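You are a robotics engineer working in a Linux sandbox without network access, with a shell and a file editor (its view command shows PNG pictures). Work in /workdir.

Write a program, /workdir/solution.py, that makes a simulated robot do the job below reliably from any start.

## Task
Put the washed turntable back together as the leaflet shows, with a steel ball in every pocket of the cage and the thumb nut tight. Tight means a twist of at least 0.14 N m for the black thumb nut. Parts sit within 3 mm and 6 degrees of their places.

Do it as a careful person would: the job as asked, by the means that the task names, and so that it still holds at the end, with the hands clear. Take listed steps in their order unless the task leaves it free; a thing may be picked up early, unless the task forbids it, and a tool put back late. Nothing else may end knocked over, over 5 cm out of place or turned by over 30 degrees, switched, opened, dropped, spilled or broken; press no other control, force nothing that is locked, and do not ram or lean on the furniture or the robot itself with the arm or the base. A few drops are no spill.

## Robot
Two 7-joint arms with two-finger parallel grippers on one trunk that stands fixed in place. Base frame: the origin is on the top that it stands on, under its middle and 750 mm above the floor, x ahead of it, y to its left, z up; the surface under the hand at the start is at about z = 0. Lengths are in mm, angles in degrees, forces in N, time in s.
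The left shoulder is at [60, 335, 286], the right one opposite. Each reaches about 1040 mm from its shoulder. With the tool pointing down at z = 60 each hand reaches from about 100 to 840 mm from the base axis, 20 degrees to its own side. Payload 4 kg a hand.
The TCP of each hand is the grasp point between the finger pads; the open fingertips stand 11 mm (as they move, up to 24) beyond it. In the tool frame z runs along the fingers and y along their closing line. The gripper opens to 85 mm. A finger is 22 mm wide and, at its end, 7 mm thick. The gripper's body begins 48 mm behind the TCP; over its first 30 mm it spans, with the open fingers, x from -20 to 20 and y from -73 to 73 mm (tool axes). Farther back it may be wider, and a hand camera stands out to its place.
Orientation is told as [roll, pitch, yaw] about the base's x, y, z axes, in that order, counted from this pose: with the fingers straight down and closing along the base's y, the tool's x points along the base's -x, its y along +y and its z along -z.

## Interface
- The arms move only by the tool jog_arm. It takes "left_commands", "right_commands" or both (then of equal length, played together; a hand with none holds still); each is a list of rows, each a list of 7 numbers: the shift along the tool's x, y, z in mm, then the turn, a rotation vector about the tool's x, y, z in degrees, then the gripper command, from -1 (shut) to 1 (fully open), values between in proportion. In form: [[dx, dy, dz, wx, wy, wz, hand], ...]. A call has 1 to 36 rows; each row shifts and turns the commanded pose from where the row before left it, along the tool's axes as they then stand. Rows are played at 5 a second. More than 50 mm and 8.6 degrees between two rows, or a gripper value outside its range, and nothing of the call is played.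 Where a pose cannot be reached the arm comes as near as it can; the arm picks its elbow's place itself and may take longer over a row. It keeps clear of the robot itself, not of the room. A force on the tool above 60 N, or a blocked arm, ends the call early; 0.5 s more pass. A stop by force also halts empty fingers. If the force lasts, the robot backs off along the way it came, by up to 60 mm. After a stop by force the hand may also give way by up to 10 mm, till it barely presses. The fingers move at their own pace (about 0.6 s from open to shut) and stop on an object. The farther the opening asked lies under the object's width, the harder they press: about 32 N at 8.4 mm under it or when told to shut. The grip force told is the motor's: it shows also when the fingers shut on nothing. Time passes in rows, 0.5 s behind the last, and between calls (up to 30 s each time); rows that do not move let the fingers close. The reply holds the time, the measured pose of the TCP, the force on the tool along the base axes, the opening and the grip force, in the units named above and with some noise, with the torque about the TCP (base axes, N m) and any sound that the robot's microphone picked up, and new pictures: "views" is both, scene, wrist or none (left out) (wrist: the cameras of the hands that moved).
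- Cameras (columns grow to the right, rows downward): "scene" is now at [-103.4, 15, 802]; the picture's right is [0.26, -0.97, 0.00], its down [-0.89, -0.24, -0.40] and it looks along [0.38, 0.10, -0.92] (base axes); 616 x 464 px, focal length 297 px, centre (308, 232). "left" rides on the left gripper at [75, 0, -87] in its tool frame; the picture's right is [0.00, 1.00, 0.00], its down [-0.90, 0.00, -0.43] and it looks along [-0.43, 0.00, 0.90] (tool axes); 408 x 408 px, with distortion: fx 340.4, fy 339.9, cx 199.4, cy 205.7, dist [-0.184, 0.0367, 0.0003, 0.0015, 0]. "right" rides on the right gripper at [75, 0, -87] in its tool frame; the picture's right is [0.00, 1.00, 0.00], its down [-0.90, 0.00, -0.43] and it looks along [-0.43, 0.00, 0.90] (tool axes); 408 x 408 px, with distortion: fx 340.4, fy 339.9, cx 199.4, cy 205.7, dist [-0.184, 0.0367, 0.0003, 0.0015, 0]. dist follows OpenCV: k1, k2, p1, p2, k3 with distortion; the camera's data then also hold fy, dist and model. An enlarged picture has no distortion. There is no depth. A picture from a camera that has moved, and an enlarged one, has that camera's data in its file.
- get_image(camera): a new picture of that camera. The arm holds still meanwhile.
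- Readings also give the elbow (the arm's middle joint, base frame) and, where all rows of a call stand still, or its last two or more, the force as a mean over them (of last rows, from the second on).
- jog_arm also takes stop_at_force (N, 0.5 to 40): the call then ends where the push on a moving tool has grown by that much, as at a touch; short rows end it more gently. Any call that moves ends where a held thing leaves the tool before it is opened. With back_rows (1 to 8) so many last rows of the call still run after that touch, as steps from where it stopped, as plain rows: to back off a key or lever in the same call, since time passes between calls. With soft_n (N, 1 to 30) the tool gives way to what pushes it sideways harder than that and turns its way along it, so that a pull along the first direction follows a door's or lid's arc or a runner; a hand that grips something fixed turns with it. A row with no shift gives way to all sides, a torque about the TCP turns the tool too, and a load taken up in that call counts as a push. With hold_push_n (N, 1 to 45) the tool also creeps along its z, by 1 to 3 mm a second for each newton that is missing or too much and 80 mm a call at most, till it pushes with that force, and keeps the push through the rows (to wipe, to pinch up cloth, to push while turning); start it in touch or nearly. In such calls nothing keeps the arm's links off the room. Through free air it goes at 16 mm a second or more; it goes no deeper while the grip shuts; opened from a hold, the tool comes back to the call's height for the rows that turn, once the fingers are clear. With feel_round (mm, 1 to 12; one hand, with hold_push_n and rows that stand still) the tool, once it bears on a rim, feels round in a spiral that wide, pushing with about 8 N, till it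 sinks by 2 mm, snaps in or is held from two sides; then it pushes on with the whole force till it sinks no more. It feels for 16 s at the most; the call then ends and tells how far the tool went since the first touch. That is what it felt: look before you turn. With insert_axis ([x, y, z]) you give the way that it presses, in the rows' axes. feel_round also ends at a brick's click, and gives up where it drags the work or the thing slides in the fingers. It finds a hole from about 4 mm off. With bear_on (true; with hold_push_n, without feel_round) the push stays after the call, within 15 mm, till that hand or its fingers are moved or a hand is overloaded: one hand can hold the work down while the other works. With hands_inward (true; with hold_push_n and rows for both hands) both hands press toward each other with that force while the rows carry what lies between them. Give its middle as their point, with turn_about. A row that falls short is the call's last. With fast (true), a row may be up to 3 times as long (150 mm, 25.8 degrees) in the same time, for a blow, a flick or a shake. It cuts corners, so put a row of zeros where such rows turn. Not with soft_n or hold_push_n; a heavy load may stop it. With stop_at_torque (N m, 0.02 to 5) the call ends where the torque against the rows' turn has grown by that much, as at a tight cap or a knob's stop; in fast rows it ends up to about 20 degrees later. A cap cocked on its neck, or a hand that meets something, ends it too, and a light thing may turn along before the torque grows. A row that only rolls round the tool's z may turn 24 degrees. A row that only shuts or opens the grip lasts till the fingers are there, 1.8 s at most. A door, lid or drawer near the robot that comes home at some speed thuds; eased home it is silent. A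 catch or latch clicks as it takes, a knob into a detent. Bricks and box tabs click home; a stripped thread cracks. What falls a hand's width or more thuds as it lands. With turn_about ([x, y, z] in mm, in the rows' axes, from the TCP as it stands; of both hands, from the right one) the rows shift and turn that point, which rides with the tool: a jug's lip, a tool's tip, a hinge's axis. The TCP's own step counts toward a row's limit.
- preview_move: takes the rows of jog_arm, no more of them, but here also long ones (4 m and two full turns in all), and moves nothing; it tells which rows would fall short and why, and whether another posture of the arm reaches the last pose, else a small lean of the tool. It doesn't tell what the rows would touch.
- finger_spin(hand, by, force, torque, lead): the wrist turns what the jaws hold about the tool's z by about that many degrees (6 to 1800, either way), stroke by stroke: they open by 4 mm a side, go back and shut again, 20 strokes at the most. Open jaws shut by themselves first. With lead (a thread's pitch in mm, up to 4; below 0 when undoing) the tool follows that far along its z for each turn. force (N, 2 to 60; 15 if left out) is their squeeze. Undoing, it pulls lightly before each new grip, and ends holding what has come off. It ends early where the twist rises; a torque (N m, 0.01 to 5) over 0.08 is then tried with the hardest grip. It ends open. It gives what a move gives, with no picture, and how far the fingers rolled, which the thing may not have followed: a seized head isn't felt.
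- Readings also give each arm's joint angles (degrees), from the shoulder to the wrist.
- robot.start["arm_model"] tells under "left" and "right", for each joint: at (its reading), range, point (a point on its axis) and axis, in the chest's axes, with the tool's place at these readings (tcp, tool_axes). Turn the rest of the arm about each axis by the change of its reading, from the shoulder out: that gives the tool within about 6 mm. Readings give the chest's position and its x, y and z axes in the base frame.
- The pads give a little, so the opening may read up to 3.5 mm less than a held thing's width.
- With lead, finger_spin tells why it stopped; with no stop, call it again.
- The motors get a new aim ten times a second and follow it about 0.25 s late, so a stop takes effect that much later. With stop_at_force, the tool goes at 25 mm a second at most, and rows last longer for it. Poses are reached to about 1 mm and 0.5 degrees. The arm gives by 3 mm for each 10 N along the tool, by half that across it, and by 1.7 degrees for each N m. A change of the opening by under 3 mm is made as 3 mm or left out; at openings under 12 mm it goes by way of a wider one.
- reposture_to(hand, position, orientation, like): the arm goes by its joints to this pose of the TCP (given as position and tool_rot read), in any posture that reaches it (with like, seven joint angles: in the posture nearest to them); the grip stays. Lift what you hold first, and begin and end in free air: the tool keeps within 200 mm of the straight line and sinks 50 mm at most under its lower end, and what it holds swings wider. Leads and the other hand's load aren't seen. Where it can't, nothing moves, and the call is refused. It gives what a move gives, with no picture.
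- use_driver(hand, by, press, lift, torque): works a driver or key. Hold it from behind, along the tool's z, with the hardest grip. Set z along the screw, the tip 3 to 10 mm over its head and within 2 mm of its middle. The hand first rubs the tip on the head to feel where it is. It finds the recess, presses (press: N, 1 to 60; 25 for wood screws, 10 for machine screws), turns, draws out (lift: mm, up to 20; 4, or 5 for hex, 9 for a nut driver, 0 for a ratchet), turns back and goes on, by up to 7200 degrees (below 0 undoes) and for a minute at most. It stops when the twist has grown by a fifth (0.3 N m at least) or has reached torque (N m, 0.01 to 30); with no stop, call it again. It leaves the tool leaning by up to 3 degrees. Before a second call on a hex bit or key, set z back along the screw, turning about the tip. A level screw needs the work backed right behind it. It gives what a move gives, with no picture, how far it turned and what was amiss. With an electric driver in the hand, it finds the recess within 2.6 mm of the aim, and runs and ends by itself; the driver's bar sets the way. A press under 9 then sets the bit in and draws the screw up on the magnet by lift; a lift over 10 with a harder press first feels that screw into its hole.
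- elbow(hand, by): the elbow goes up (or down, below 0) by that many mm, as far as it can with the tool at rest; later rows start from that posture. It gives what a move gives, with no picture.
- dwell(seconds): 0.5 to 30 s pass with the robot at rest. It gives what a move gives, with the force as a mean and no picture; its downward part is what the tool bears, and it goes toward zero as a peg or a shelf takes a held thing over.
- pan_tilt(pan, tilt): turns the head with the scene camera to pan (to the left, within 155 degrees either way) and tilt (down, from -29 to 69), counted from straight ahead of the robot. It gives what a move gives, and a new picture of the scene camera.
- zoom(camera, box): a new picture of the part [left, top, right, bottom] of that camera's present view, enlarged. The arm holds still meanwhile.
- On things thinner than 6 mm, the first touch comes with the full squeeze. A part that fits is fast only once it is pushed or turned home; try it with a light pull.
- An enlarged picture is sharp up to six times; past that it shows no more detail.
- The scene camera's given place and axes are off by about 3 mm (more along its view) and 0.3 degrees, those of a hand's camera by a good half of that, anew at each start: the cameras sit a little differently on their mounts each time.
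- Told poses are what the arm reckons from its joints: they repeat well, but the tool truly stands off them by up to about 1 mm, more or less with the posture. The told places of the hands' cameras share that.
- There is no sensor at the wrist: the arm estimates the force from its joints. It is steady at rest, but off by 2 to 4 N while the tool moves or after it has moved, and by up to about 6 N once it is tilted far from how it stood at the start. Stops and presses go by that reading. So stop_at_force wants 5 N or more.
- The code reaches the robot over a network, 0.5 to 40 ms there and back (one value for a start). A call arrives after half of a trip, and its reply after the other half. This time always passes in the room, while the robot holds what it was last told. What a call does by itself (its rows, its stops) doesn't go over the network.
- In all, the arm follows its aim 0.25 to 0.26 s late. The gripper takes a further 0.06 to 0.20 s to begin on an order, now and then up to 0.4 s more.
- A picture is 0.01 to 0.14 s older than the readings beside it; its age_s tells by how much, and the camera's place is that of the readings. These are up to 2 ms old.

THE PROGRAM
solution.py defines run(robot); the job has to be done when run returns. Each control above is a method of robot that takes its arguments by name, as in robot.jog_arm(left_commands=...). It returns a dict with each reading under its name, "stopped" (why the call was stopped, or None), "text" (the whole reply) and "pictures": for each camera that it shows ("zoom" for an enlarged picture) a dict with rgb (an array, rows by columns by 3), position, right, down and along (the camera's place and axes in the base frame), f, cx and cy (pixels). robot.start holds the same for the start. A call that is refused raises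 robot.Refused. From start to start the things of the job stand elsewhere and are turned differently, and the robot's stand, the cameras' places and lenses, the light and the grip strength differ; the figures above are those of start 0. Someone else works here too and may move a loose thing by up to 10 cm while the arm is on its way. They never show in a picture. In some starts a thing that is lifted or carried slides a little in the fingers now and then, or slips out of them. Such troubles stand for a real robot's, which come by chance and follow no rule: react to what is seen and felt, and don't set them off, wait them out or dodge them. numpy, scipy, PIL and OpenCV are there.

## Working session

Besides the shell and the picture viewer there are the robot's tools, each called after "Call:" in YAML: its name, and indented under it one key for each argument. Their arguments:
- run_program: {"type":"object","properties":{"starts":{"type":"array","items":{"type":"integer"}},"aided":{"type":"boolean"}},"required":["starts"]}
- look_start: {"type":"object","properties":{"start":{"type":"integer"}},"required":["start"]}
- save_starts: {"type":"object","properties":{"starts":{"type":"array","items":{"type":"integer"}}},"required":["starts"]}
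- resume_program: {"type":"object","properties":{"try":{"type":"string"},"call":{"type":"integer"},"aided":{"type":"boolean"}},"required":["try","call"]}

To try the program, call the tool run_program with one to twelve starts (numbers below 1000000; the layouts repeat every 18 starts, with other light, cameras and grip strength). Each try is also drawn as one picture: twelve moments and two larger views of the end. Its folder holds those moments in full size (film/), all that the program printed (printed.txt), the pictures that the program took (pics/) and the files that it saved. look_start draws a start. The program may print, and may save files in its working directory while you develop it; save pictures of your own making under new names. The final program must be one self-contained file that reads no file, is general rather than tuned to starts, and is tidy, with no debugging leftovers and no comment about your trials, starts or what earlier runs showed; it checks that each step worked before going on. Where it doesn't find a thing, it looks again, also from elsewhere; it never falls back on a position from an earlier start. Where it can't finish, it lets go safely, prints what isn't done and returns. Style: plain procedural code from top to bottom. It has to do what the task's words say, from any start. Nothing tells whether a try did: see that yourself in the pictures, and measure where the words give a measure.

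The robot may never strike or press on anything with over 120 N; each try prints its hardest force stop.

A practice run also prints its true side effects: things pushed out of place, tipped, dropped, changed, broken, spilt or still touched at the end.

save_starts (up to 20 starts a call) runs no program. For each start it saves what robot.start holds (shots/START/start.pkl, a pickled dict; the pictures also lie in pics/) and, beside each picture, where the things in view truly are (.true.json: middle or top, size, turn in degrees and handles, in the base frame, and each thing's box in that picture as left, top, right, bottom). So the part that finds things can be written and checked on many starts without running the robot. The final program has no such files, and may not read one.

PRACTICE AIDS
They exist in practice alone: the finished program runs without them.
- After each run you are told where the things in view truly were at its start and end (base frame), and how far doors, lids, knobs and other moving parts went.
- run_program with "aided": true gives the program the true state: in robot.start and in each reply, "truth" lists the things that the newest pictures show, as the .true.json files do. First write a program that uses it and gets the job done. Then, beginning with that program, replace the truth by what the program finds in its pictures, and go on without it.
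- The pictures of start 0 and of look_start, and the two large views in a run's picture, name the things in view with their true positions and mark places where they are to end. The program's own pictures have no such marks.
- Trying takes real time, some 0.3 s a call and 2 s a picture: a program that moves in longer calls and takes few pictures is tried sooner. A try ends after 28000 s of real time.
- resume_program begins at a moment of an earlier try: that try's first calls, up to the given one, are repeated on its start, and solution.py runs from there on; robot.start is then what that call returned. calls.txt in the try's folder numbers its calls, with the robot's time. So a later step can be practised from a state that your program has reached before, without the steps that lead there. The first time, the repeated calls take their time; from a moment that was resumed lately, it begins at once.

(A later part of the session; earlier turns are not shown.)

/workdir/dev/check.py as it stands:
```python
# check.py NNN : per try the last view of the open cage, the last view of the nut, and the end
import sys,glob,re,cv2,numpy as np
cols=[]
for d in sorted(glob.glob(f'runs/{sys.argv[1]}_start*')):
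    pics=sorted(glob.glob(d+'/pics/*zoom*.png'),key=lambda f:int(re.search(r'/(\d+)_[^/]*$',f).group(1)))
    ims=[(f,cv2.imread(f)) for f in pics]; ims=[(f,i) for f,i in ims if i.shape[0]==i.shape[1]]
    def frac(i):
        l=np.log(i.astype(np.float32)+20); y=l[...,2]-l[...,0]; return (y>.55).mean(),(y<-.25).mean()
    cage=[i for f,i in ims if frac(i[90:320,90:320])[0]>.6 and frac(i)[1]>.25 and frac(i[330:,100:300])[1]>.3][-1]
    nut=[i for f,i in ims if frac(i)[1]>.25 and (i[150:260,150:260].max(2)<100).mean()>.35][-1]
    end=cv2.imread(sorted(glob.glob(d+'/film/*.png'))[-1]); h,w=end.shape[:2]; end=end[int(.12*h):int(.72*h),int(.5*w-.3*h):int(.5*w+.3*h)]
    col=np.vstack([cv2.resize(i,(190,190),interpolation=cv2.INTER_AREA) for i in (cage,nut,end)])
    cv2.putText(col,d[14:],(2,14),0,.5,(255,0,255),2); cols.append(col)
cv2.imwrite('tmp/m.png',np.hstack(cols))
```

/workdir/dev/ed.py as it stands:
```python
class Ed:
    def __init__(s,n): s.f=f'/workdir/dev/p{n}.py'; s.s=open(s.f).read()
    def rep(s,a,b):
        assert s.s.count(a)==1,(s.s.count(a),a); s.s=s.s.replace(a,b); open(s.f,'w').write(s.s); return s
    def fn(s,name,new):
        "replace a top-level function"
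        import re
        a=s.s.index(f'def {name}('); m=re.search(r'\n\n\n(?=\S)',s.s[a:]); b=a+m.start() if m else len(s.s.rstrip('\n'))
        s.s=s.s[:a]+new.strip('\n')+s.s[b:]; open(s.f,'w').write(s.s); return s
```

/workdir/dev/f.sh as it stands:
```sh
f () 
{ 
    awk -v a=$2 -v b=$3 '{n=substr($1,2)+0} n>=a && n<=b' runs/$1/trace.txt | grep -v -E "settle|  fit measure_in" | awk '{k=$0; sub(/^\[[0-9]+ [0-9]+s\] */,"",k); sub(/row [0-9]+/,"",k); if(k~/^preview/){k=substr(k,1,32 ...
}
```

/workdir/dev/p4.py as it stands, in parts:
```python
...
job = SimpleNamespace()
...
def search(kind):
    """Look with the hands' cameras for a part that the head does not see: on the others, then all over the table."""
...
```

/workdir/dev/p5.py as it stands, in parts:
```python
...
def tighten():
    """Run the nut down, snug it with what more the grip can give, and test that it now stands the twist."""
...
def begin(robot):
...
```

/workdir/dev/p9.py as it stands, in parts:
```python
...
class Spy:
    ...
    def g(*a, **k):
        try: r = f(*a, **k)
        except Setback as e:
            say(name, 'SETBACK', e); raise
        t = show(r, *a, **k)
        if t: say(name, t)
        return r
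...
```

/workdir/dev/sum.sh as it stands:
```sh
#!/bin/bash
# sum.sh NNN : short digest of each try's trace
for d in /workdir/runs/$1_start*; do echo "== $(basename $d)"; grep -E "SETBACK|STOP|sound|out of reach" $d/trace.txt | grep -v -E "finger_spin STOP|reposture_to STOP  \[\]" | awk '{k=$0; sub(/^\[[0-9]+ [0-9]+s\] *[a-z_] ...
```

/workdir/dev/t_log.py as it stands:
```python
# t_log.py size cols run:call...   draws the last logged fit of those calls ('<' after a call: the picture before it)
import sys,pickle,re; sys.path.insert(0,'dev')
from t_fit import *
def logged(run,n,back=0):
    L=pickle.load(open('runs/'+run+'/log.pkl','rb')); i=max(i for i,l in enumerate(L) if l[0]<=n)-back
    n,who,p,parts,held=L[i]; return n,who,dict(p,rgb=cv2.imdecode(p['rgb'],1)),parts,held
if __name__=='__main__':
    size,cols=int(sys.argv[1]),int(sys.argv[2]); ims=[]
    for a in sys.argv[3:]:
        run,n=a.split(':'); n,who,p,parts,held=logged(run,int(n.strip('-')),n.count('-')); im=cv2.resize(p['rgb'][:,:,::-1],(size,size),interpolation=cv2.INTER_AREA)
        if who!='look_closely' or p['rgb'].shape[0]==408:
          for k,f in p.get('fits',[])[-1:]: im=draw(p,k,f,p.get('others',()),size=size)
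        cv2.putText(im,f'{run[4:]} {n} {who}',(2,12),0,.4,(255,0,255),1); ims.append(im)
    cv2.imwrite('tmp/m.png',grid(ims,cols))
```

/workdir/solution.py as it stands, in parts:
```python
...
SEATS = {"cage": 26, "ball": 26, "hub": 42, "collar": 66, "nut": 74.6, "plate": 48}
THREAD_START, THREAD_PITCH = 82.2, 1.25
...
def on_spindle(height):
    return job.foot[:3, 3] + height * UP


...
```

```bash
cd /workdir; . dev/f.sh; for d in runs/037_start*; do echo "== $d"; grep -E " repose |LEANT" $d/trace.txt | sed -E 's/ F\[.*J/ J/' | tail -2 | cut -c1-140; grep spin_nut $d/trace.txt | head -1 | sed -E 's/ F\[.*J/ J/' | cut -c1-150; done; dev/sum.sh 037 150 | grep -v ==
```

```text
== runs/037_start57
[419 432s] repose True left [355.6, 145.4, 300.0] [-0.2, -0.1, 0.3] J[-18, 14, -60, 100, 12, 74, 134]
[530 756s] repose False right [330.5, -378.5, 381.2] [-0.1, -0.1, -45.0] J[-65, -7, -47, 97, 175, -88, -26]
[430 508s] spin_nut (1200, 0.2) False left [355.6, 145.0, 150.7] [-0.4, 0.1, 44.7] J[-9, 28, -55, 117, 30, 50, 72]
== runs/037_start60
[593 835s] repose False right [330.5, -379.7, 380.9] [0.0, 0.0, -45.0] J[-65, -7, -47, 97, 175, -88, -26]
[489 595s] spin_nut (1200, 0.2) False right [356.2, 143.4, 151.8] [0.6, 0.0, -117.3] J[50, 42, -14, 75, 11, 64, -4]
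== runs/037_start67
[423 419s] repose True left [354.7, 144.5, 299.9] [0.0, -0.1, 0.2] J[-17, 14, -60, 100, 13, 74, 134]
[538 742s] repose False right [328.9, -379.6, 379.6] [0.2, -0.1, -45.2] J[-62, -7, -44, 97, 175, -87, -26]
[433 494s] spin_nut (1200, 0.2) False left [356.1, 143.4, 149.2] [-1.1, -0.2, 44.2] J[-8, 28, -55, 118, 31, 49, 72]
== runs/037_start82
[535 723s] repose False right [330.2, -380.0, 379.7] [0.2, -0.2, -44.8] J[-66, -7, -47, 97, 175, -87, -25]
[436 493s] spin_nut (1200, 0.2) False right [296.5, 86.5, 150.5] [-0.7, -0.1, -142.7] J[66, 32, 9, 94, -7, 55, -17]
== runs/037_start84
[580 771s] repose False right [328.1, -379.3, 378.9] [0.2, -0.1, -45.0] J[-61, -7, -43, 98, 175, -87, -26]
[476 533s] spin_nut (1200, 0.2) False right [380.0, 166.8, 150.6] [-0.5, 0.1, -101.4] J[37, 54, -46, 66, 36, 75, -1]
== runs/037_start85
[419 432s] repose True left [355.4, 144.7, 299.8] [0.1, 0.0, 0.0] J[-17, 14, -60, 99, 13, 74, 134]
[523 751s] repose False right [329.8, -379.3, 379.6] [0.5, -0.1, -44.9] J[-62, -7, -43, 97, 175, -87, -26]
[428 506s] spin_nut (1200, 0.2) False left [355.5, 144.5, 151.1] [-0.5, -0.4, 43.9] J[-8, 28, -55, 117, 31, 50, 72]
== runs/037_start86
[530 745s] repose False right [328.7, -379.1, 380.0] [0.0, -0.1, -45.1] J[-64, -7, -45, 97, 175, -88, -26]
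[431 506s] spin_nut (1200, 0.2) False right [357.1, 144.8, 150.8] [0.6, 0.0, -111.0] J[46, 44, -24, 74, 19, 65, -2]
== runs/037_start87
[7 25s] repose True right [329.8, -380.0, 379.7] [0.0, 0.3, -44.8] J[-47, -5, -32, 97, -3, 88, 151]
[578 790s] repose True right [329.8, -380.6, 379.8] [-0.2, -0.2, -45.2] J[-44, -5, -29, 97, -2, 87, 150]
[474 543s] spin_nut (1200, 0.2) False right [345.2, 48.7, 150.5] [0.0, 0.0, -142.4] J[45, 32, -11, 94, 7, 54, -22]
[405 417s]     jog_arm STOP stopped in row 6 (left hand): FORCE []
[63 88s]     jog_arm STOP stopped in row 3 (right hand): the held thing left the tool; the commanded pose is now the measured one []
[63 89s] move SETBACK the right arm was stopped: stopped in row 3 (right hand): the held thing left the tool; the commanded pose is now the measured o
[349 377s] inspect SETBACK the cage is not seen on the foot
[409 405s]     jog_arm STOP stopped in row 6 (left hand): FORCE []
[53 67s] look_closely SETBACK the right hand finds no way to its aim
[402 409s] check_grip SETBACK the nut is not in the fingers
```

```bash
cd /workdir; . dev/f.sh; f 037_start60 335 372 170 | grep -v fit_slant | cut -c1-170; python3 dev/t_log.py 450 3 037_start60:340 037_start60:349 037_start60:372; grep "inspect 10 fitted" runs/037_start82/trace.txt | head -1; cat > dev/x_tight.py <<'EOF'


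def test(robot):
    begin(robot)
    tighten()
    print(job.tight, job.foot[:3, 3])
EOF
n=$(grep "inspect 10 fitted" runs/037_start82/trace.txt | head -1 | sed -E 's/.*CHECKPOINT ([0-9]+).*/\1/'); python3 dev/build.py dev dev/x_tight.py runs/037_start82 $n
```

```text
[335 366s]   fit fit_foot foot [355.  142.2  10.1] t0.0 s0.95 moved [-1.4 -0.9  0.1]
[336 366s]   fit measure_cage cage [355.9 143.3  38.1] t0.2 s0.92 moved [0.9 1.1 2.1]
[342 372s] feel_to left 0.2 err [-0.2 -0.1  0.2] right [359.2, 174.3, 68.0] [0.2, 0.0, -97.5] F[-1.3, -0.5, -0.5] T[0.03, -0.22, 0.03] gap 16.0/26.5 J[43, 55, -33, 72, 31
[345 375s] choose right [355.   97.2 175. ] [  0.   0.   0. -90.]
[348 377s]   fit fit_foot foot [356.6 141.7  10.1] t0.0 s0.95 moved [ 1.6 -0.5  0.1]
[349 377s]   fit measure_cage cage [356.1 143.4  38.6] t0.1 s0.87 moved [-0.5  1.6  2.6]
[349 377s] inspect SETBACK the cage is not seen on the foot
[361 383s] survey foot [356.6 141.7  10. ] plate[399.9 513.8  10. ] t0.0 hub[381.2 -16.7  10. ] t0.0 nut[165.   22.5  13.3] t11.7 collar[ 203.4 -134.8    2.2] t21.0 CHECK
[362 383s] choose left [379.1 180.7 175. ] [ 0.  0.  0. 60.]
[365 400s]   fit fit_foot foot [356.1 142.9  10.1] t0.0 s0.99 moved [-0.6  1.1  0.1]
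[366 400s]   fit measure_cage cage [355.8 142.6  37.6] t0.1 s0.89 moved [-0.3 -0.2  1.6]
[366 400s] inspect 7 fitted CHECKPOINT 366 inspect
[370 405s] choose right [381.2 -16.7  40.6] [  0.   0.   0. -45.]
[371 405s] choose right [423.6  25.7 150.6] [  0.   0.   0. -45.]
[421 413s] inspect 10 fitted CHECKPOINT 421 inspect
built 1551 lines; long: []
```

View /workdir/tmp/m.png

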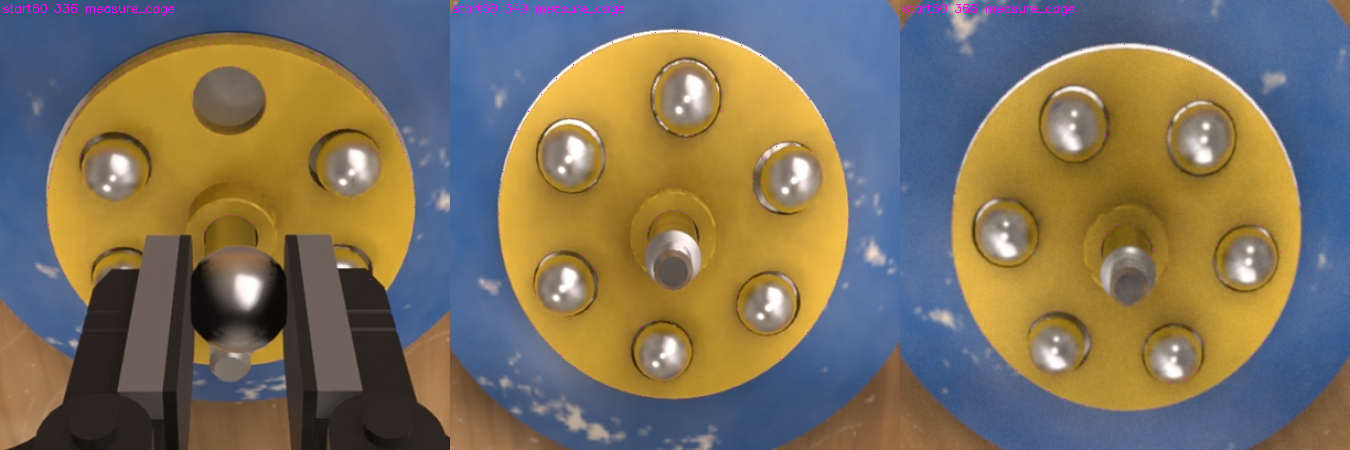

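Call:
resume_program:
  try: "035_start82"
  call: 449

```text
start 82: the program ran to its end; ended at 705 s after 74 calls; force stops 0; side effects: none; picture: runs/038_start82/film.png
truly, at the start (base frame, mm): turntable foot middle [297.0, 88.0, 54.0], turned -90.0 degrees; yellow ball cage middle [123.0, 172.0, 15.0], turned 0.0 degrees; steel ball middle [483.0, -169.0, 8.0], turned -97.0 degrees; steel ball middle [416.0, -173.0, 18.0], turned -68.0 degrees; steel ball middle [366.0, -251.0, 18.0], turned -35.0 degrees; steel ball middle [429.0, -21.0, 18.0], turned 164.0 degrees; turntable hub middle [107.0, -129.0, 18.0], turned -3.0 degrees; brass collar middle [387.0, -64.0, 14.0], turned -172.0 degrees; white turntable plate middle [387.0, 457.0, 37.0], turned -100.0 degrees; black thumb nut middle [150.0, 33.0, 17.0], turned -114.0 degrees; turntable leaflet middle [576.0, 98.0, 133.0], turned -92.0 degrees; turntable ware board middle [297.0, 88.0, 6.0], turned -90.0 degrees
truly, at the end (base frame, mm): turntable foot middle [297.0, 88.0, 54.0], turned -90.0 degrees; yellow ball cage middle [297.0, 88.0, 43.0], turned -161.0 degrees; steel ball middle [328.0, 99.0, 44.0], turned -130.0 degrees; turntable hub middle [297.0, 88.0, 64.0], turned -7.0 degrees; brass collar middle [297.0, 88.0, 80.0], turned -166.0 degrees; white turntable plate middle [387.0, 457.0, 37.0], turned -100.0 degrees; black thumb nut middle [297.0, 88.0, 92.0], turned -114.0 degrees; turntable ware board middle [297.0, 88.0, 6.0], turned -90.0 degrees; turntable leaflet middle [576.0, 98.0, 133.0], turned -92.0 degrees
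True [296.1  87.4  10. ]
```

```bash
cd /workdir && grep " repose " runs/038_start82/trace.txt | sed -E 's/ F\[.*J/ J/'; cat > dev/t_margin.py <<'EOF'
import re,glob,numpy as np,collections
np.set_printoptions(precision=2,suppress=True,linewidth=200)
D=collections.defaultdict(list)
for f in glob.glob('runs/03[0137]_start*/trace.txt'):
    for l in open(f):
        m=re.search(r'fit (\w+) (held ball|\w+) \[([^]]*)\] t([\d.]+) s([-\d.]+) moved \[([^]]*)\]',l)
        if m and m[1]!='fit_slant':
            mv=np.array(m[6].split(),float); D[m[1],m[2]].append([float(m[5]),float(m[4]),np.hypot(*mv[:2]),mv[2],np.linalg.norm(mv)])
for k,v in sorted(D.items()):
    v=np.array(v); g=v[v[:,0]>.56] if k[0] in('measure_cage','height_on_spindle') else v
    if len(g): print(k,len(g),'of',len(v),'support',np.percentile(g[:,0],[0,2,50]),'tilt',g[:,1].max(),'aside',np.percentile(g[:,2],[50,98,100]),'dz',np.percentile(g[:,3],[0,2,98,100]),'3d',np.percentile(g[:,4],[98,100]), 'rejected max',v[v[:,0]<=.56][:,0].max() if len(g)<len(v) else '')
EOF
python3 dev/t_margin.py; . dev/f.sh; f 037_start84 40 56 150
```

```text
[427 466s] repose True right [295.6, 87.9, 299.4] [0.3, 0.0, -0.1] J[30, 33, -53, 76, 26, 83, 98]
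('calibrate', 'foot') 256 of 256 support [0.97 0.98 0.99] tilt 0.6 aside [ 2.7   9.76 11.5 ] dz [-4.8  -4.18  3.99  4.3 ] 3d [ 9.87 11.55] rejected max 
('fit_foot', 'foot') 971 of 971 support [0.83 0.92 0.97] tilt 0.0 aside [0.32 1.85 2.55] dz [-0.3 -0.2  0.2  0.3] 3d [1.86 2.55] rejected max 
('height_on_spindle', 'collar') 32 of 32 support [0.9  0.92 0.97] tilt 0.7 aside [0.39 0.62 0.63] dz [-1.4  -1.4   0.73  1.1 ] 3d [1.43 1.46] rejected max 
('height_on_spindle', 'hub') 32 of 32 support [0.81 0.82 0.85] tilt 0.3 aside [0.5  1.01 1.41] dz [-1.5  -1.07  2.    2.  ] 3d [2.21 2.45] rejected max 
('height_on_spindle', 'nut') 165 of 169 support [0.69 0.8  0.88] tilt 0.9 aside [0.3  0.61 0.71] dz [-0.5  -0.27  8.37 10.2 ] 3d [ 8.38 10.2 ] rejected max 0.28
('height_on_spindle', 'plate') 32 of 38 support [0.89 0.9  0.99] tilt 1.0 aside [0.29 0.74 0.86] dz [-1.  -1.   0.1  0.1] 3d [1.03 1.05] rejected max 0.06
('measure_cage', 'cage') 418 of 423 support [0.82 0.85 0.92] tilt 0.7 aside [0.6  1.39 1.75] dz [-1.1  -0.77  1.87  2.8 ] 3d [2.37 3.09] rejected max 0.51
('measure_in_hand', 'cage') 64 of 64 support [0.86 0.88 0.93] tilt 12.1 aside [0.5  1.73 1.86] dz [-2.5  -1.67  0.4   0.5 ] 3d [2.   2.53] rejected max 
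('measure_in_hand', 'collar') 64 of 64 support [0.84 0.87 0.93] tilt 2.7 aside [0.36 1.03 1.17] dz [-1.2 -0.9  0.6  0.7] 3d [1.14 1.68] rejected max 
('measure_in_hand', 'held ball') 405 of 405 support [0.59 0.72 0.85] tilt 12.0 aside [0.64 1.83 3.  ] dz [-3.1  -1.79  1.39  2.1 ] 3d [2.42 4.1 ] rejected max 
('measure_in_hand', 'hub') 65 of 65 support [0.77 0.78 0.88] tilt 8.7 aside [0.41 1.57 7.22] dz [-1.8  -1.07  1.34  1.9 ] 3d [2.23 7.44] rejected max 
('measure_in_hand', 'nut') 65 of 65 support [0.76 0.8  0.88] tilt 37.9 aside [0.36 1.22 2.28] dz [-3.   -1.22  0.52  1.6 ] 3d [1.56 3.77] rejected max 
('pick_plate', 'plate') 33 of 33 support [0.98 0.99 0.99] tilt 0.4 aside [1.44 3.64 4.71] dz [-1.3  -1.04  1.52  1.9 ] 3d [3.7  4.76] rejected max 
[40 61s]   fit calibrate foot [380.5 165.4   8.5] t0.3 s0.98 moved [ 1.6  0.3 -1.5]
[43 64s]   fit calibrate foot [380.5 167.5   8.7] t0.2 s0.99 moved [ 1.6  2.4 -1.3]
[43 64s] calibrate right [0.43, -0.8, -1.81, 0.26, 0.32, -0.31] foot [378.9 166.   10. ]
[43 64s] calibrate_cameras head [-0.5 -4.1  0.2] CHECKPOINT 43 cal
[44 64s]    preview row 10: the arm would meet the other arm; short by 3.0 mm and 1.0 degrees; 
   (+1 like it)
[47 64s] choose right [197.6 304.   42.3] [  0.   0.   0. -60.]
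[48 64s] choose right [201.6 237.  152.3] [  0.   0.   0. -60.]
[52 67s]    preview row 4: the arm would meet the other arm; short by 17.0 mm and 0.0 degrees; 
   (+1 like it)
[53 67s] look_closely SETBACK the right hand finds no way to its aim
[53 67s] pick SETBACK the right hand finds no way to its aim
```

```bash
cd /workdir && cat > /tmp/e.py <<'EOF'
import sys; sys.path.insert(0,'dev')
from ed import Ed
e=Ed(5)
e.rep('''np.linalg.norm(frame[:3, 3] - on_spindle(SEATS["cage"])) > 3:''','''np.linalg.norm(frame[:3, 3] - on_spindle(SEATS["cage"])) > 4.5:''')
e.rep('''    lowest, highest = SEATS[kind] - 2.8, (THREAD_START if kind == "nut" else SEATS[kind]) + 2.8''','''    lowest, highest = SEATS[kind] - 3.5, (THREAD_START if kind == "nut" else SEATS[kind]) + 3.5''')
EOF
python3 /tmp/e.py && python3 dev/build.py final && diff dev/final_v1.py solution.py; cp solution.py dev/final_v2.py; md5sum solution.py
```

```text
built 1551 lines; long: []
1182c1182
<     if support < 0.6 or not yellow or np.linalg.norm(frame[:3, 3] - on_spindle(SEATS["cage"])) > 3:
---
>     if support < 0.6 or not yellow or np.linalg.norm(frame[:3, 3] - on_spindle(SEATS["cage"])) > 4.5:
1190c1190
<     lowest, highest = SEATS[kind] - 2.8, (THREAD_START if kind == "nut" else SEATS[kind]) + 2.8
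---
>     lowest, highest = SEATS[kind] - 3.5, (THREAD_START if kind == "nut" else SEATS[kind]) + 3.5
1339a1340,1341
>     if not in_usual_posture(hand):  # a flipped arm's elbow drifts toward the trunk, which pulls the tool aside
>         repose(hand, pose(on_spindle(290), tool_axes(0)))
d54ae1e59ee5562c9799e532b816b8c2  solution.py
```

Call:
run_program:
  starts: [88,89,90,91,92,93,94,95]

```text
start 88: the program ran to its end; ended at 795 s after 603 calls; force stops 0; side effects: none; picture: runs/039_start88/film.png
truly, at the start (base frame, mm): turntable foot middle [369.0, 200.0, 54.0], turned 112.0 degrees; yellow ball cage middle [209.0, 311.0, 17.0], turned 7.0 degrees; steel ball middle [538.0, -118.0, 8.0], turned 21.0 degrees; steel ball middle [382.0, -191.0, 18.0], turned -179.0 degrees; turntable hub middle [370.0, 21.0, 22.0], turned -90.0 degrees; brass collar middle [405.0, -117.0, 14.0], turned 123.0 degrees; white turntable plate middle [378.0, 517.0, 37.0], turned -151.0 degrees; black thumb nut middle [273.0, -150.0, 17.0], turned 81.0 degrees; turntable leaflet middle [620.0, 130.0, 133.0], turned -90.0 degrees; turntable ware board middle [356.0, 144.0, 6.0], turned -90.0 degrees
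truly, at the end (base frame, mm): turntable foot middle [369.0, 200.0, 54.0], turned 112.0 degrees; steel ball middle [341.0, 187.0, 44.0], turned 45.0 degrees; turntable hub middle [369.0, 200.0, 64.0], turned -87.0 degrees; white turntable plate middle [369.0, 201.0, 85.0], turned -117.0 degrees
Setback: the fingers met something on their way to the ball
Setback: the right arm fell short of its aim
The turntable is together, and the nut stands a twist of 0.2 N m.

start 89: the program ran to its end; ended at 738 s after 521 calls; force stops 0; side effects: none; picture: runs/039_start89/film.png
truly, at the start (base frame, mm): turntable foot middle [389.0, 194.0, 54.0], turned -24.0 degrees; yellow ball cage middle [202.0, 300.0, 17.0], turned -66.0 degrees; steel ball middle [409.0, -106.0, 18.0], turned 37.0 degrees; steel ball middle [511.0, -131.0, 18.0], turned -29.0 degrees; turntable hub middle [366.0, 19.0, 22.0], turned 161.0 degrees; brass collar middle [313.0, -207.0, 14.0], turned -141.0 degrees; white turntable plate middle [334.0, 508.0, 37.0], turned 22.0 degrees; black thumb nut middle [232.0, -127.0, 17.0], turned 84.0 degrees; turntable leaflet middle [620.0, 130.0, 133.0], turned -90.0 degrees; turntable ware board middle [356.0, 144.0, 6.0], turned -90.0 degrees
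truly, at the end (base frame, mm): turntable foot middle [389.0, 194.0, 54.0], turned -24.0 degrees; steel ball middle [411.0, 170.0, 44.0], turned 35.0 degrees; steel ball middle [420.0, 201.0, 44.0], turned 29.0 degrees; turntable hub middle [389.0, 195.0, 64.0], turned 166.0 degrees; white turntable plate middle [389.0, 195.0, 85.0], turned 55.0 degrees
The turntable is together, and the nut stands a twist of 0.2 N m.

start 90: the program ran to its end; ended at 732 s after 532 calls; force stops 0; side effects: none; picture: runs/039_start90/film.png
truly, at the start (base frame, mm): turntable foot middle [356.0, 44.0, 54.0], turned -90.0 degrees; yellow ball cage middle [415.0, 243.0, 17.0], turned -109.0 degrees; steel ball middle [466.0, 47.0, 18.0], turned -172.0 degrees; steel ball middle [219.0, 119.0, 18.0], turned 125.0 degrees; steel ball middle [489.0, -235.0, 18.0], turned 29.0 degrees; turntable hub middle [440.0, -138.0, 22.0], turned -71.0 degrees; brass collar middle [52.0, -116.0, 4.0], turned -177.0 degrees; white turntable plate middle [426.0, 429.0, 37.0], turned -95.0 degrees; black thumb nut middle [325.0, -283.0, 17.0], turned -138.0 degrees; turntable ware board middle [356.0, 44.0, 6.0], turned -90.0 degrees; turntable leaflet middle [620.0, 30.0, 133.0], turned -90.0 degrees
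truly, at the end (base frame, mm): turntable foot middle [356.0, 44.0, 54.0], turned -90.0 degrees; yellow ball cage middle [355.0, 44.0, 43.0], turned -114.0 degrees; steel ball middle [375.0, 18.0, 44.0], turned 162.0 degrees; steel ball middle [324.0, 41.0, 44.0], turned 174.0 degrees; steel ball middle [337.0, 71.0, 44.0], turned 19.0 degrees; turntable hub middle [356.0, 45.0, 64.0], turned -67.0 degrees; white turntable plate middle [356.0, 45.0, 85.0], turned -60.0 degrees
The turntable is together, and the nut stands a twist of 0.2 N m.

start 91: the program ran to its end; ended at 726 s after 524 calls; force stops 0; side effects: none; picture: runs/039_start91/film.png
truly, at the start (base frame, mm): turntable foot middle [356.0, 144.0, 54.0], turned -90.0 degrees; yellow ball cage middle [243.0, 342.0, 17.0], turned 178.0 degrees; steel ball middle [289.0, -189.0, 18.0], turned 5.0 degrees; steel ball middle [483.0, -131.0, 18.0], turned 127.0 degrees; steel ball middle [432.0, -94.0, 18.0], turned -165.0 degrees; steel ball middle [122.0, 209.0, 8.0], turned 71.0 degrees; steel ball middle [324.0, -181.0, 18.0], turned -60.0 degrees; turntable hub middle [427.0, -3.0, 22.0], turned -111.0 degrees; brass collar middle [138.0, 69.0, 4.0], turned 128.0 degrees; white turntable plate middle [443.0, 501.0, 37.0], turned 12.0 degrees; black thumb nut middle [541.0, -124.0, 7.0], turned -50.0 degrees; turntable leaflet middle [620.0, 130.0, 133.0], turned -90.0 degrees; turntable ware board middle [356.0, 144.0, 6.0], turned -90.0 degrees
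truly, at the end (base frame, mm): turntable foot middle [356.0, 144.0, 54.0], turned -90.0 degrees; white turntable plate middle [356.0, 144.0, 85.0], turned 51.0 degrees
The turntable is together, and the nut stands a twist of 0.2 N m.

start 92: the program ran to its end; ended at 702 s after 517 calls; force stops 0; side effects: none; picture: runs/039_start92/film.png
truly, at the start (base frame, mm): turntable foot middle [393.0, 167.0, 54.0], turned 167.0 degrees; yellow ball cage middle [168.0, 230.0, 14.0], turned -177.0 degrees; steel ball middle [503.0, -149.0, 18.0], turned -39.0 degrees; steel ball middle [472.0, -186.0, 18.0], turned -114.0 degrees; turntable hub middle [412.0, -32.0, 22.0], turned -80.0 degrees; brass collar middle [255.0, -128.0, 14.0], turned 45.0 degrees; white turntable plate middle [368.0, 408.0, 37.0], turned 21.0 degrees; black thumb nut middle [158.0, -37.0, 7.0], turned -79.0 degrees; turntable leaflet middle [620.0, 130.0, 133.0], turned -90.0 degrees; turntable ware board middle [356.0, 144.0, 6.0], turned -90.0 degrees
truly, at the end (base frame, mm): turntable foot middle [393.0, 167.0, 54.0], turned 167.0 degrees; white turntable plate middle [393.0, 168.0, 85.0], turned 56.0 degrees
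The turntable is together, and the nut stands a twist of 0.2 N m.

start 93: the program ran to its end; ended at 768 s after 551 calls; force stops 0; side effects: none; picture: runs/039_start93/film.png
truly, at the start (base frame, mm): turntable foot middle [356.0, 144.0, 54.0], turned -90.0 degrees; yellow ball cage middle [192.0, 345.0, 17.0], turned -85.0 degrees; steel ball middle [469.0, 272.0, 18.0], turned 41.0 degrees; steel ball middle [334.0, -159.0, 18.0], turned 20.0 degrees; steel ball middle [426.0, 310.0, 18.0], turned 28.0 degrees; steel ball middle [422.0, -171.0, 18.0], turned -145.0 degrees; turntable hub middle [315.0, -23.0, 24.0], turned 120.0 degrees; brass collar middle [283.0, -132.0, 14.0], turned -123.0 degrees; white turntable plate middle [464.0, 498.0, 37.0], turned -67.0 degrees; black thumb nut middle [257.0, -193.0, 17.0], turned -30.0 degrees; turntable leaflet middle [620.0, 130.0, 133.0], turned -90.0 degrees; turntable ware board middle [356.0, 144.0, 6.0], turned -90.0 degrees
truly, at the end (base frame, mm): turntable foot middle [356.0, 145.0, 54.0], turned -90.0 degrees; steel ball middle [350.0, 176.0, 44.0], turned 95.0 degrees; steel ball middle [332.0, 124.0, 44.0], turned 24.0 degrees; turntable hub middle [356.0, 145.0, 64.0], turned 124.0 degrees; white turntable plate middle [356.0, 145.0, 85.0], turned -28.0 degrees
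The turntable is together, and the nut stands a twist of 0.2 N m.

start 94: the program ran to its end; ended at 780 s after 567 calls; force stops 0; side effects: none; picture: runs/039_start94/film.png
truly, at the start (base frame, mm): turntable foot middle [356.0, 144.0, 54.0], turned -90.0 degrees; yellow ball cage middle [179.0, 287.0, 15.0], turned -68.0 degrees; steel ball middle [378.0, 295.0, 18.0], turned -155.0 degrees; steel ball middle [333.0, -156.0, 18.0], turned -38.0 degrees; steel ball middle [502.0, -161.0, 18.0], turned 68.0 degrees; steel ball middle [326.0, -57.0, 18.0], turned -70.0 degrees; steel ball middle [265.0, -196.0, 18.0], turned 110.0 degrees; turntable hub middle [442.0, -50.0, 22.0], turned 9.0 degrees; brass collar middle [200.0, -13.0, 14.0], turned -40.0 degrees; white turntable plate middle [370.0, 458.0, 37.0], turned -53.0 degrees; black thumb nut middle [190.0, -148.0, 14.0], turned -94.0 degrees; turntable leaflet middle [620.0, 130.0, 133.0], turned -90.0 degrees; turntable ware board middle [356.0, 144.0, 6.0], turned -90.0 degrees
truly, at the end (base frame, mm): turntable foot middle [356.0, 144.0, 54.0], turned -90.0 degrees; steel ball middle [376.0, 169.0, 44.0], turned -149.0 degrees; turntable hub middle [357.0, 144.0, 64.0], turned 13.0 degrees; white turntable plate middle [357.0, 144.0, 85.0], turned -19.0 degrees
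Setback: the right arm was stopped: stopped in row 23 (right hand): the held thing left the tool; the commanded pose is now the measured one
The turntable is together, and the nut stands a twist of 0.2 N m.

start 95: the program ran to its end; ended at 707 s after 539 calls; force stops 0; side effects: none; picture: runs/039_start95/film.png
truly, at the start (base frame, mm): turntable foot middle [356.0, 144.0, 54.0], turned -90.0 degrees; yellow ball cage middle [281.0, 314.0, 17.0], turned -90.0 degrees; steel ball middle [498.0, -140.0, 18.0], turned 37.0 degrees; steel ball middle [467.0, -205.0, 18.0], turned -55.0 degrees; steel ball middle [452.0, -10.0, 18.0], turned 104.0 degrees; turntable hub middle [371.0, -208.0, 22.0], turned 29.0 degrees; brass collar middle [402.0, 18.0, 14.0], turned -144.0 degrees; white turntable plate middle [455.0, 495.0, 37.0], turned -88.0 degrees; black thumb nut middle [177.0, -9.0, 7.0], turned -87.0 degrees; turntable leaflet middle [623.0, 77.0, 133.0], turned -90.0 degrees; turntable ware board middle [356.0, 144.0, 6.0], turned -90.0 degrees
truly, at the end (base frame, mm): turntable foot middle [356.0, 144.0, 54.0], turned -90.0 degrees; steel ball middle [354.0, 176.0, 44.0], turned 55.0 degrees; brass collar middle [356.0, 144.0, 80.0], turned -141.0 degrees; white turntable plate middle [356.0, 145.0, 85.0], turned -47.0 degrees
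The turntable is together, and the nut stands a twist of 0.2 N m.
```

```bash
cd /workdir && md5sum solution.py dev/final_v2.py && python3 dev/check.py 039 && ls runs | tail -12 && cat dev/check.py
```

```text
d54ae1e59ee5562c9799e532b816b8c2  solution.py
d54ae1e59ee5562c9799e532b816b8c2  dev/final_v2.py
037_start85
037_start86
037_start87
038_start82
039_start88
039_start89
039_start90
039_start91
039_start92
039_start93
039_start94
039_start95
# check.py NNN : per try the last view of the open cage, the last view of the nut, and the end
import sys,glob,re,cv2,numpy as np
cols=[]
for d in sorted(glob.glob(f'runs/{sys.argv[1]}_start*')):
    pics=sorted(glob.glob(d+'/pics/*zoom*.png'),key=lambda f:int(re.search(r'/(\d+)_[^/]*$',f).group(1)))
    ims=[(f,cv2.imread(f)) for f in pics]; ims=[(f,i) for f,i in ims if i.shape[0]==i.shape[1]]
    def frac(i):
        l=np.log(i.astype(np.float32)+20); y=l[...,2]-l[...,0]; return (y>.55).mean(),(y<-.25).mean()
    cage=[i for f,i in ims if frac(i[90:320,90:320])[0]>.6 and frac(i)[1]>.25 and frac(i[330:,100:300])[1]>.3][-1]
    nut=[i for f,i in ims if frac(i)[1]>.25 and (i[150:260,150:260].max(2)<100).mean()>.35][-1]
    end=cv2.imread(sorted(glob.glob(d+'/film/*.png'))[-1]); h,w=end.shape[:2]; end=end[int(.12*h):int(.72*h),int(.5*w-.3*h):int(.5*w+.3*h)]
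    col=np.vstack([cv2.resize(i,(190,190),interpolation=cv2.INTER_AREA) for i in (cage,nut,end)])
    cv2.putText(col,d[14:],(2,14),0,.5,(255,0,255),2); cols.append(col)
cv2.imwrite('tmp/m.png',np.hstack(cols))
```

View /workdir/tmp/m.png

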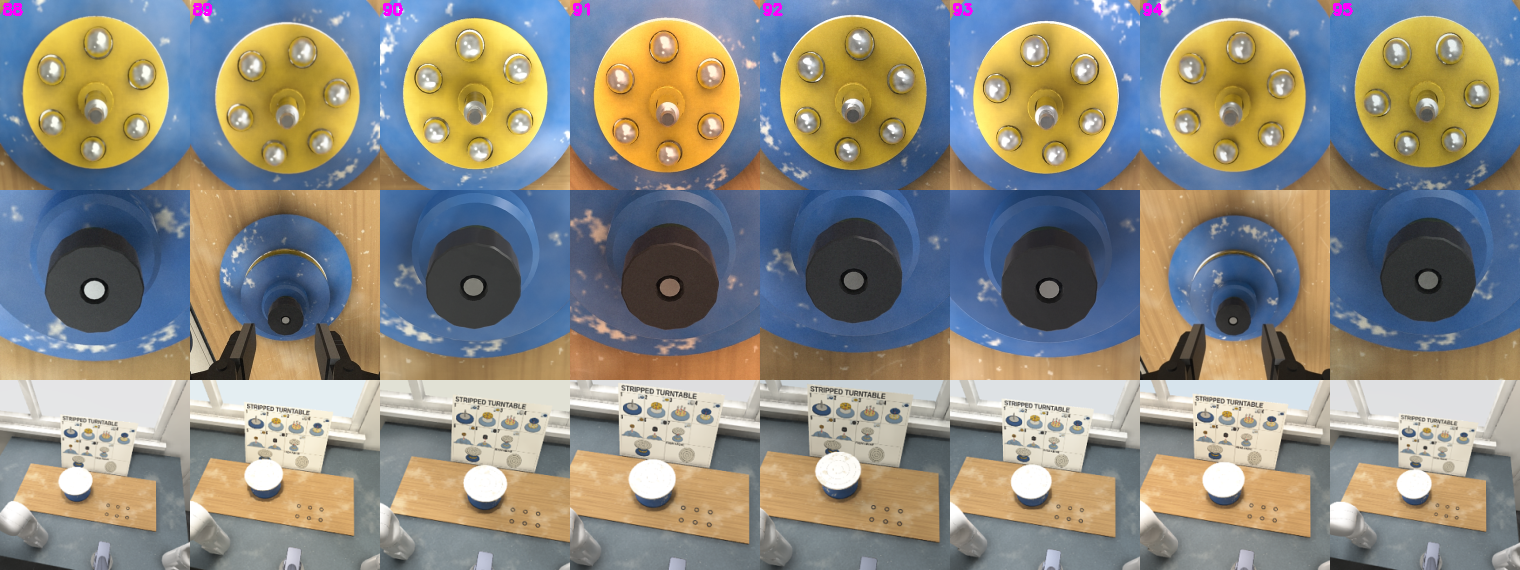

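```bash
cd /workdir && for s in 88 94; do echo == $s; cat runs/039_start$s/printed.txt | head -50; ls runs/039_start$s; done; grep -n pan_tilt runs/039_start94/calls.txt | head -30
```

```text
== 88
Setback: the fingers met something on their way to the ball
Setback: the right arm fell short of its aim
The turntable is together, and the nut stands a twist of 0.2 N m.
calls.txt
film
film.png
pics
printed.txt
solution.py
== 94
Setback: the right arm was stopped: stopped in row 23 (right hand): the held thing left the tool; the commanded pose is now the measured one
The turntable is together, and the nut stands a twist of 0.2 N m.
calls.txt
film
film.png
pics
printed.txt
solution.py
5:5 8.0 s pan_tilt
74:74 97.2 s pan_tilt
```

Call:
run_program:
  starts: [96,97,98,99,100,101,102,103]

```text
start 96: the program ran to its end; ended at 747 s after 540 calls; force stops 0; side effects: none; picture: runs/040_start96/film.png
truly, at the start (base frame, mm): turntable foot middle [356.0, 144.0, 54.0], turned -90.0 degrees; yellow ball cage middle [192.0, 307.0, 17.0], turned -42.0 degrees; steel ball middle [451.0, -129.0, 18.0], turned -124.0 degrees; steel ball middle [276.0, -132.0, 18.0], turned 115.0 degrees; steel ball middle [370.0, -196.0, 18.0], turned -159.0 degrees; steel ball middle [572.0, -115.0, 8.0], turned -147.0 degrees; steel ball middle [340.0, -99.0, 18.0], turned 7.0 degrees; turntable hub middle [382.0, -14.0, 22.0], turned -174.0 degrees; brass collar middle [199.0, -129.0, 14.0], turned 112.0 degrees; white turntable plate middle [400.0, 517.0, 37.0], turned 139.0 degrees; black thumb nut middle [173.0, 27.0, 7.0], turned 49.0 degrees; turntable leaflet middle [620.0, 130.0, 133.0], turned -90.0 degrees; turntable ware board middle [356.0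, 144.0, 6.0], turned -90.0 degrees
truly, at the end (base frame, mm): turntable foot middle [356.0, 144.0, 54.0], turned -90.0 degrees; steel ball middle [336.0, 118.0, 44.0], turned 153.0 degrees; steel ball middle [325.0, 148.0, 44.0], turned 115.0 degrees; steel ball middle [369.0, 115.0, 44.0], turned -1.0 degrees; turntable hub middle [356.0, 144.0, 64.0], turned -170.0 degrees; white turntable plate middle [356.0, 144.0, 85.0], turned 173.0 degrees
The turntable is together, and the nut stands a twist of 0.2 N m.

start 97: the program ran to its end; ended at 708 s after 529 calls; force stops 0; side effects: none; picture: runs/040_start97/film.png
truly, at the start (base frame, mm): turntable foot middle [349.0, 152.0, 54.0], turned -90.0 degrees; yellow ball cage middle [275.0, 322.0, 17.0], turned -90.0 degrees; steel ball middle [479.0, 87.0, 18.0], turned -91.0 degrees; steel ball middle [198.0, 9.0, 18.0], turned -169.0 degrees; steel ball middle [503.0, -103.0, 18.0], turned -159.0 degrees; turntable hub middle [374.0, -21.0, 22.0], turned -22.0 degrees; brass collar middle [277.0, -148.0, 14.0], turned -52.0 degrees; white turntable plate middle [425.0, 512.0, 37.0], turned 67.0 degrees; black thumb nut middle [459.0, -113.0, 17.0], turned -21.0 degrees; turntable leaflet middle [620.0, 130.0, 133.0], turned -90.0 degrees; turntable ware board middle [349.0, 152.0, 6.0], turned -90.0 degrees
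truly, at the end (base frame, mm): turntable foot middle [349.0, 152.0, 54.0], turned -90.0 degrees; yellow ball cage middle [349.0, 151.0, 43.0], turned -85.0 degrees; steel ball middle [353.0, 120.0, 44.0], turned -132.0 degrees; turntable hub middle [350.0, 152.0, 64.0], turned -16.0 degrees; white turntable plate middle [350.0, 152.0, 85.0], turned 102.0 degrees
The turntable is together, and the nut stands a twist of 0.2 N m.

start 98: the program ran to its end; ended at 718 s after 530 calls; force stops 0; side effects: none; picture: runs/040_start98/film.png
truly, at the start (base frame, mm): turntable foot middle [356.0, 44.0, 54.0], turned -90.0 degrees; yellow ball cage middle [184.0, 200.0, 15.0], turned 11.0 degrees; steel ball middle [483.0, -265.0, 18.0], turned -4.0 degrees; steel ball middle [338.0, -177.0, 18.0], turned 4.0 degrees; steel ball middle [408.0, -133.0, 18.0], turned -32.0 degrees; turntable hub middle [155.0, -103.0, 17.0], turned 97.0 degrees; brass collar middle [250.0, -261.0, 14.0], turned 58.0 degrees; white turntable plate middle [411.0, 431.0, 37.0], turned -158.0 degrees; black thumb nut middle [403.0, -245.0, 17.0], turned 149.0 degrees; turntable leaflet middle [629.0, 44.0, 133.0], turned -91.0 degrees; turntable ware board middle [356.0, 44.0, 6.0], turned -90.0 degrees
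truly, at the end (base frame, mm): turntable foot middle [356.0, 44.0, 54.0], turned -90.0 degrees; steel ball middle [334.0, 67.0, 44.0], turned -34.0 degrees; white turntable plate middle [355.0, 44.0, 85.0], turned -125.0 degrees
The turntable is together, and the nut stands a twist of 0.2 N m.

start 99: the program ran to its end; ended at 845 s after 590 calls; force stops 0; side effects: none; picture: runs/040_start99/film.png
truly, at the start (base frame, mm): turntable foot middle [356.0, 144.0, 54.0], turned -90.0 degrees; yellow ball cage middle [214.0, 365.0, 17.0], turned 101.0 degrees; steel ball middle [478.0, 225.0, 18.0], turned 9.0 degrees; steel ball middle [328.0, -152.0, 18.0], turned 169.0 degrees; steel ball middle [274.0, 22.0, 18.0], turned -165.0 degrees; turntable hub middle [374.0, -13.0, 22.0], turned -169.0 degrees; brass collar middle [448.0, -187.0, 14.0], turned -132.0 degrees; white turntable plate middle [416.0, 419.0, 37.0], turned -90.0 degrees; black thumb nut middle [189.0, 51.0, 14.0], turned 119.0 degrees; turntable ware board middle [356.0, 144.0, 6.0], turned -90.0 degrees; turntable leaflet middle [625.0, 115.0, 133.0], turned -91.0 degrees
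truly, at the end (base frame, mm): turntable foot middle [356.0, 144.0, 54.0], turned -90.0 degrees; yellow ball cage middle [356.0, 144.0, 43.0], turned 110.0 degrees; steel ball middle [334.0, 120.0, 44.0], turned 14.0 degrees; steel ball middle [345.0, 174.0, 44.0], turned 168.0 degrees; turntable hub middle [356.0, 145.0, 64.0], turned -165.0 degrees; white turntable plate middle [356.0, 144.0, 85.0], turned -47.0 degrees
Setback: the cage is not in the fingers
Setback: the collar is not in the fingers
The turntable is together, and the nut stands a twist of 0.2 N m.

start 100: the program ran to its end; ended at 704 s after 525 calls; force stops 0; side effects: none; picture: runs/040_start100/film.png
truly, at the start (base frame, mm): turntable foot middle [297.0, 88.0, 54.0], turned -90.0 degrees; yellow ball cage middle [123.0, 172.0, 15.0], turned 0.0 degrees; steel ball middle [483.0, -169.0, 8.0], turned -97.0 degrees; steel ball middle [416.0, -173.0, 18.0], turned -68.0 degrees; steel ball middle [366.0, -251.0, 18.0], turned -35.0 degrees; steel ball middle [429.0, -21.0, 18.0], turned 164.0 degrees; turntable hub middle [107.0, -129.0, 18.0], turned -3.0 degrees; brass collar middle [387.0, -64.0, 14.0], turned -172.0 degrees; white turntable plate middle [387.0, 457.0, 37.0], turned -100.0 degrees; black thumb nut middle [150.0, 33.0, 17.0], turned -114.0 degrees; turntable leaflet middle [576.0, 98.0, 133.0], turned -92.0 degrees; turntable ware board middle [297.0, 88.0, 6.0], turned -90.0 degrees
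truly, at the end (base frame, mm): turntable foot middle [297.0, 88.0, 54.0], turned -90.0 degrees; steel ball middle [312.0, 117.0, 44.0], turned 92.0 degrees; brass collar middle [297.0, 89.0, 80.0], turned -168.0 degrees; white turntable plate middle [297.0, 89.0, 85.0], turned -60.0 degrees
The turntable is together, and the nut stands a twist of 0.2 N m.

start 101: the program ran to its end; ended at 698 s after 515 calls; force stops 0; side effects: none; picture: runs/040_start101/film.png
truly, at the start (base frame, mm): turntable foot middle [356.0, 144.0, 54.0], turned -90.0 degrees; yellow ball cage middle [440.0, 324.0, 17.0], turned 171.0 degrees; steel ball middle [300.0, -153.0, 18.0], turned 177.0 degrees; steel ball middle [405.0, -70.0, 18.0], turned 32.0 degrees; turntable hub middle [421.0, -16.0, 22.0], turned -90.0 degrees; brass collar middle [344.0, -201.0, 14.0], turned -139.0 degrees; white turntable plate middle [354.0, 505.0, 37.0], turned 82.0 degrees; black thumb nut middle [210.0, 93.0, 17.0], turned 42.0 degrees; turntable leaflet middle [627.0, 123.0, 133.0], turned -90.0 degrees; turntable ware board middle [356.0, 144.0, 6.0], turned -90.0 degrees
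truly, at the end (base frame, mm): turntable foot middle [356.0, 144.0, 54.0], turned -90.0 degrees; yellow ball cage middle [356.0, 144.0, 43.0], turned 166.0 degrees; white turntable plate middle [356.0, 145.0, 85.0], turned 117.0 degrees
The turntable is together, and the nut stands a twist of 0.2 N m.

start 102: the program ran to its end; ended at 776 s after 575 calls; force stops 0; side effects: none; picture: runs/040_start102/film.png
truly, at the start (base frame, mm): turntable foot middle [379.0, 166.0, 54.0], turned 77.0 degrees; yellow ball cage middle [198.0, 304.0, 17.0], turned 102.0 degrees; steel ball middle [489.0, -170.0, 18.0], turned -57.0 degrees; steel ball middle [358.0, -157.0, 18.0], turned -118.0 degrees; turntable hub middle [170.0, -123.0, 18.0], turned -122.0 degrees; brass collar middle [373.0, -111.0, 14.0], turned 116.0 degrees; white turntable plate middle [385.0, 495.0, 37.0], turned 97.0 degrees; black thumb nut middle [256.0, -175.0, 17.0], turned -97.0 degrees; turntable leaflet middle [630.0, 128.0, 133.0], turned -90.0 degrees; turntable ware board middle [356.0, 144.0, 6.0], turned -90.0 degrees
truly, at the end (base frame, mm): turntable foot middle [379.0, 166.0, 54.0], turned 77.0 degrees; white turntable plate middle [379.0, 167.0, 85.0], turned 131.0 degrees
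Setback: the nut is not in the fingers
The turntable is together, and the nut stands a twist of 0.2 N m.

start 103: the program ran to its end; ended at 748 s after 538 calls; force stops 0; side effects: none; picture: runs/040_start103/film.png
truly, at the start (base frame, mm): turntable foot middle [356.0, 144.0, 54.0], turned -90.0 degrees; yellow ball cage middle [215.0, 387.0, 17.0], turned 34.0 degrees; steel ball middle [311.0, -185.0, 18.0], turned 72.0 degrees; steel ball middle [481.0, 51.0, 18.0], turned -166.0 degrees; steel ball middle [497.0, -144.0, 18.0], turned -62.0 degrees; turntable hub middle [423.0, -67.0, 22.0], turned 77.0 degrees; brass collar middle [267.0, 19.0, 14.0], turned -64.0 degrees; white turntable plate middle [412.0, 511.0, 37.0], turned 98.0 degrees; black thumb nut middle [178.0, -149.0, 7.0], turned 114.0 degrees; turntable leaflet middle [626.0, 128.0, 133.0], turned -91.0 degrees; turntable ware board middle [356.0, 144.0, 6.0], turned -90.0 degrees
truly, at the end (base frame, mm): turntable foot middle [356.0, 144.0, 54.0], turned -90.0 degrees; steel ball middle [388.0, 147.0, 44.0], turned -117.0 degrees; white turntable plate middle [355.0, 145.0, 85.0], turned 131.0 degrees
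The turntable is together, and the nut stands a twist of 0.2 N m.
```

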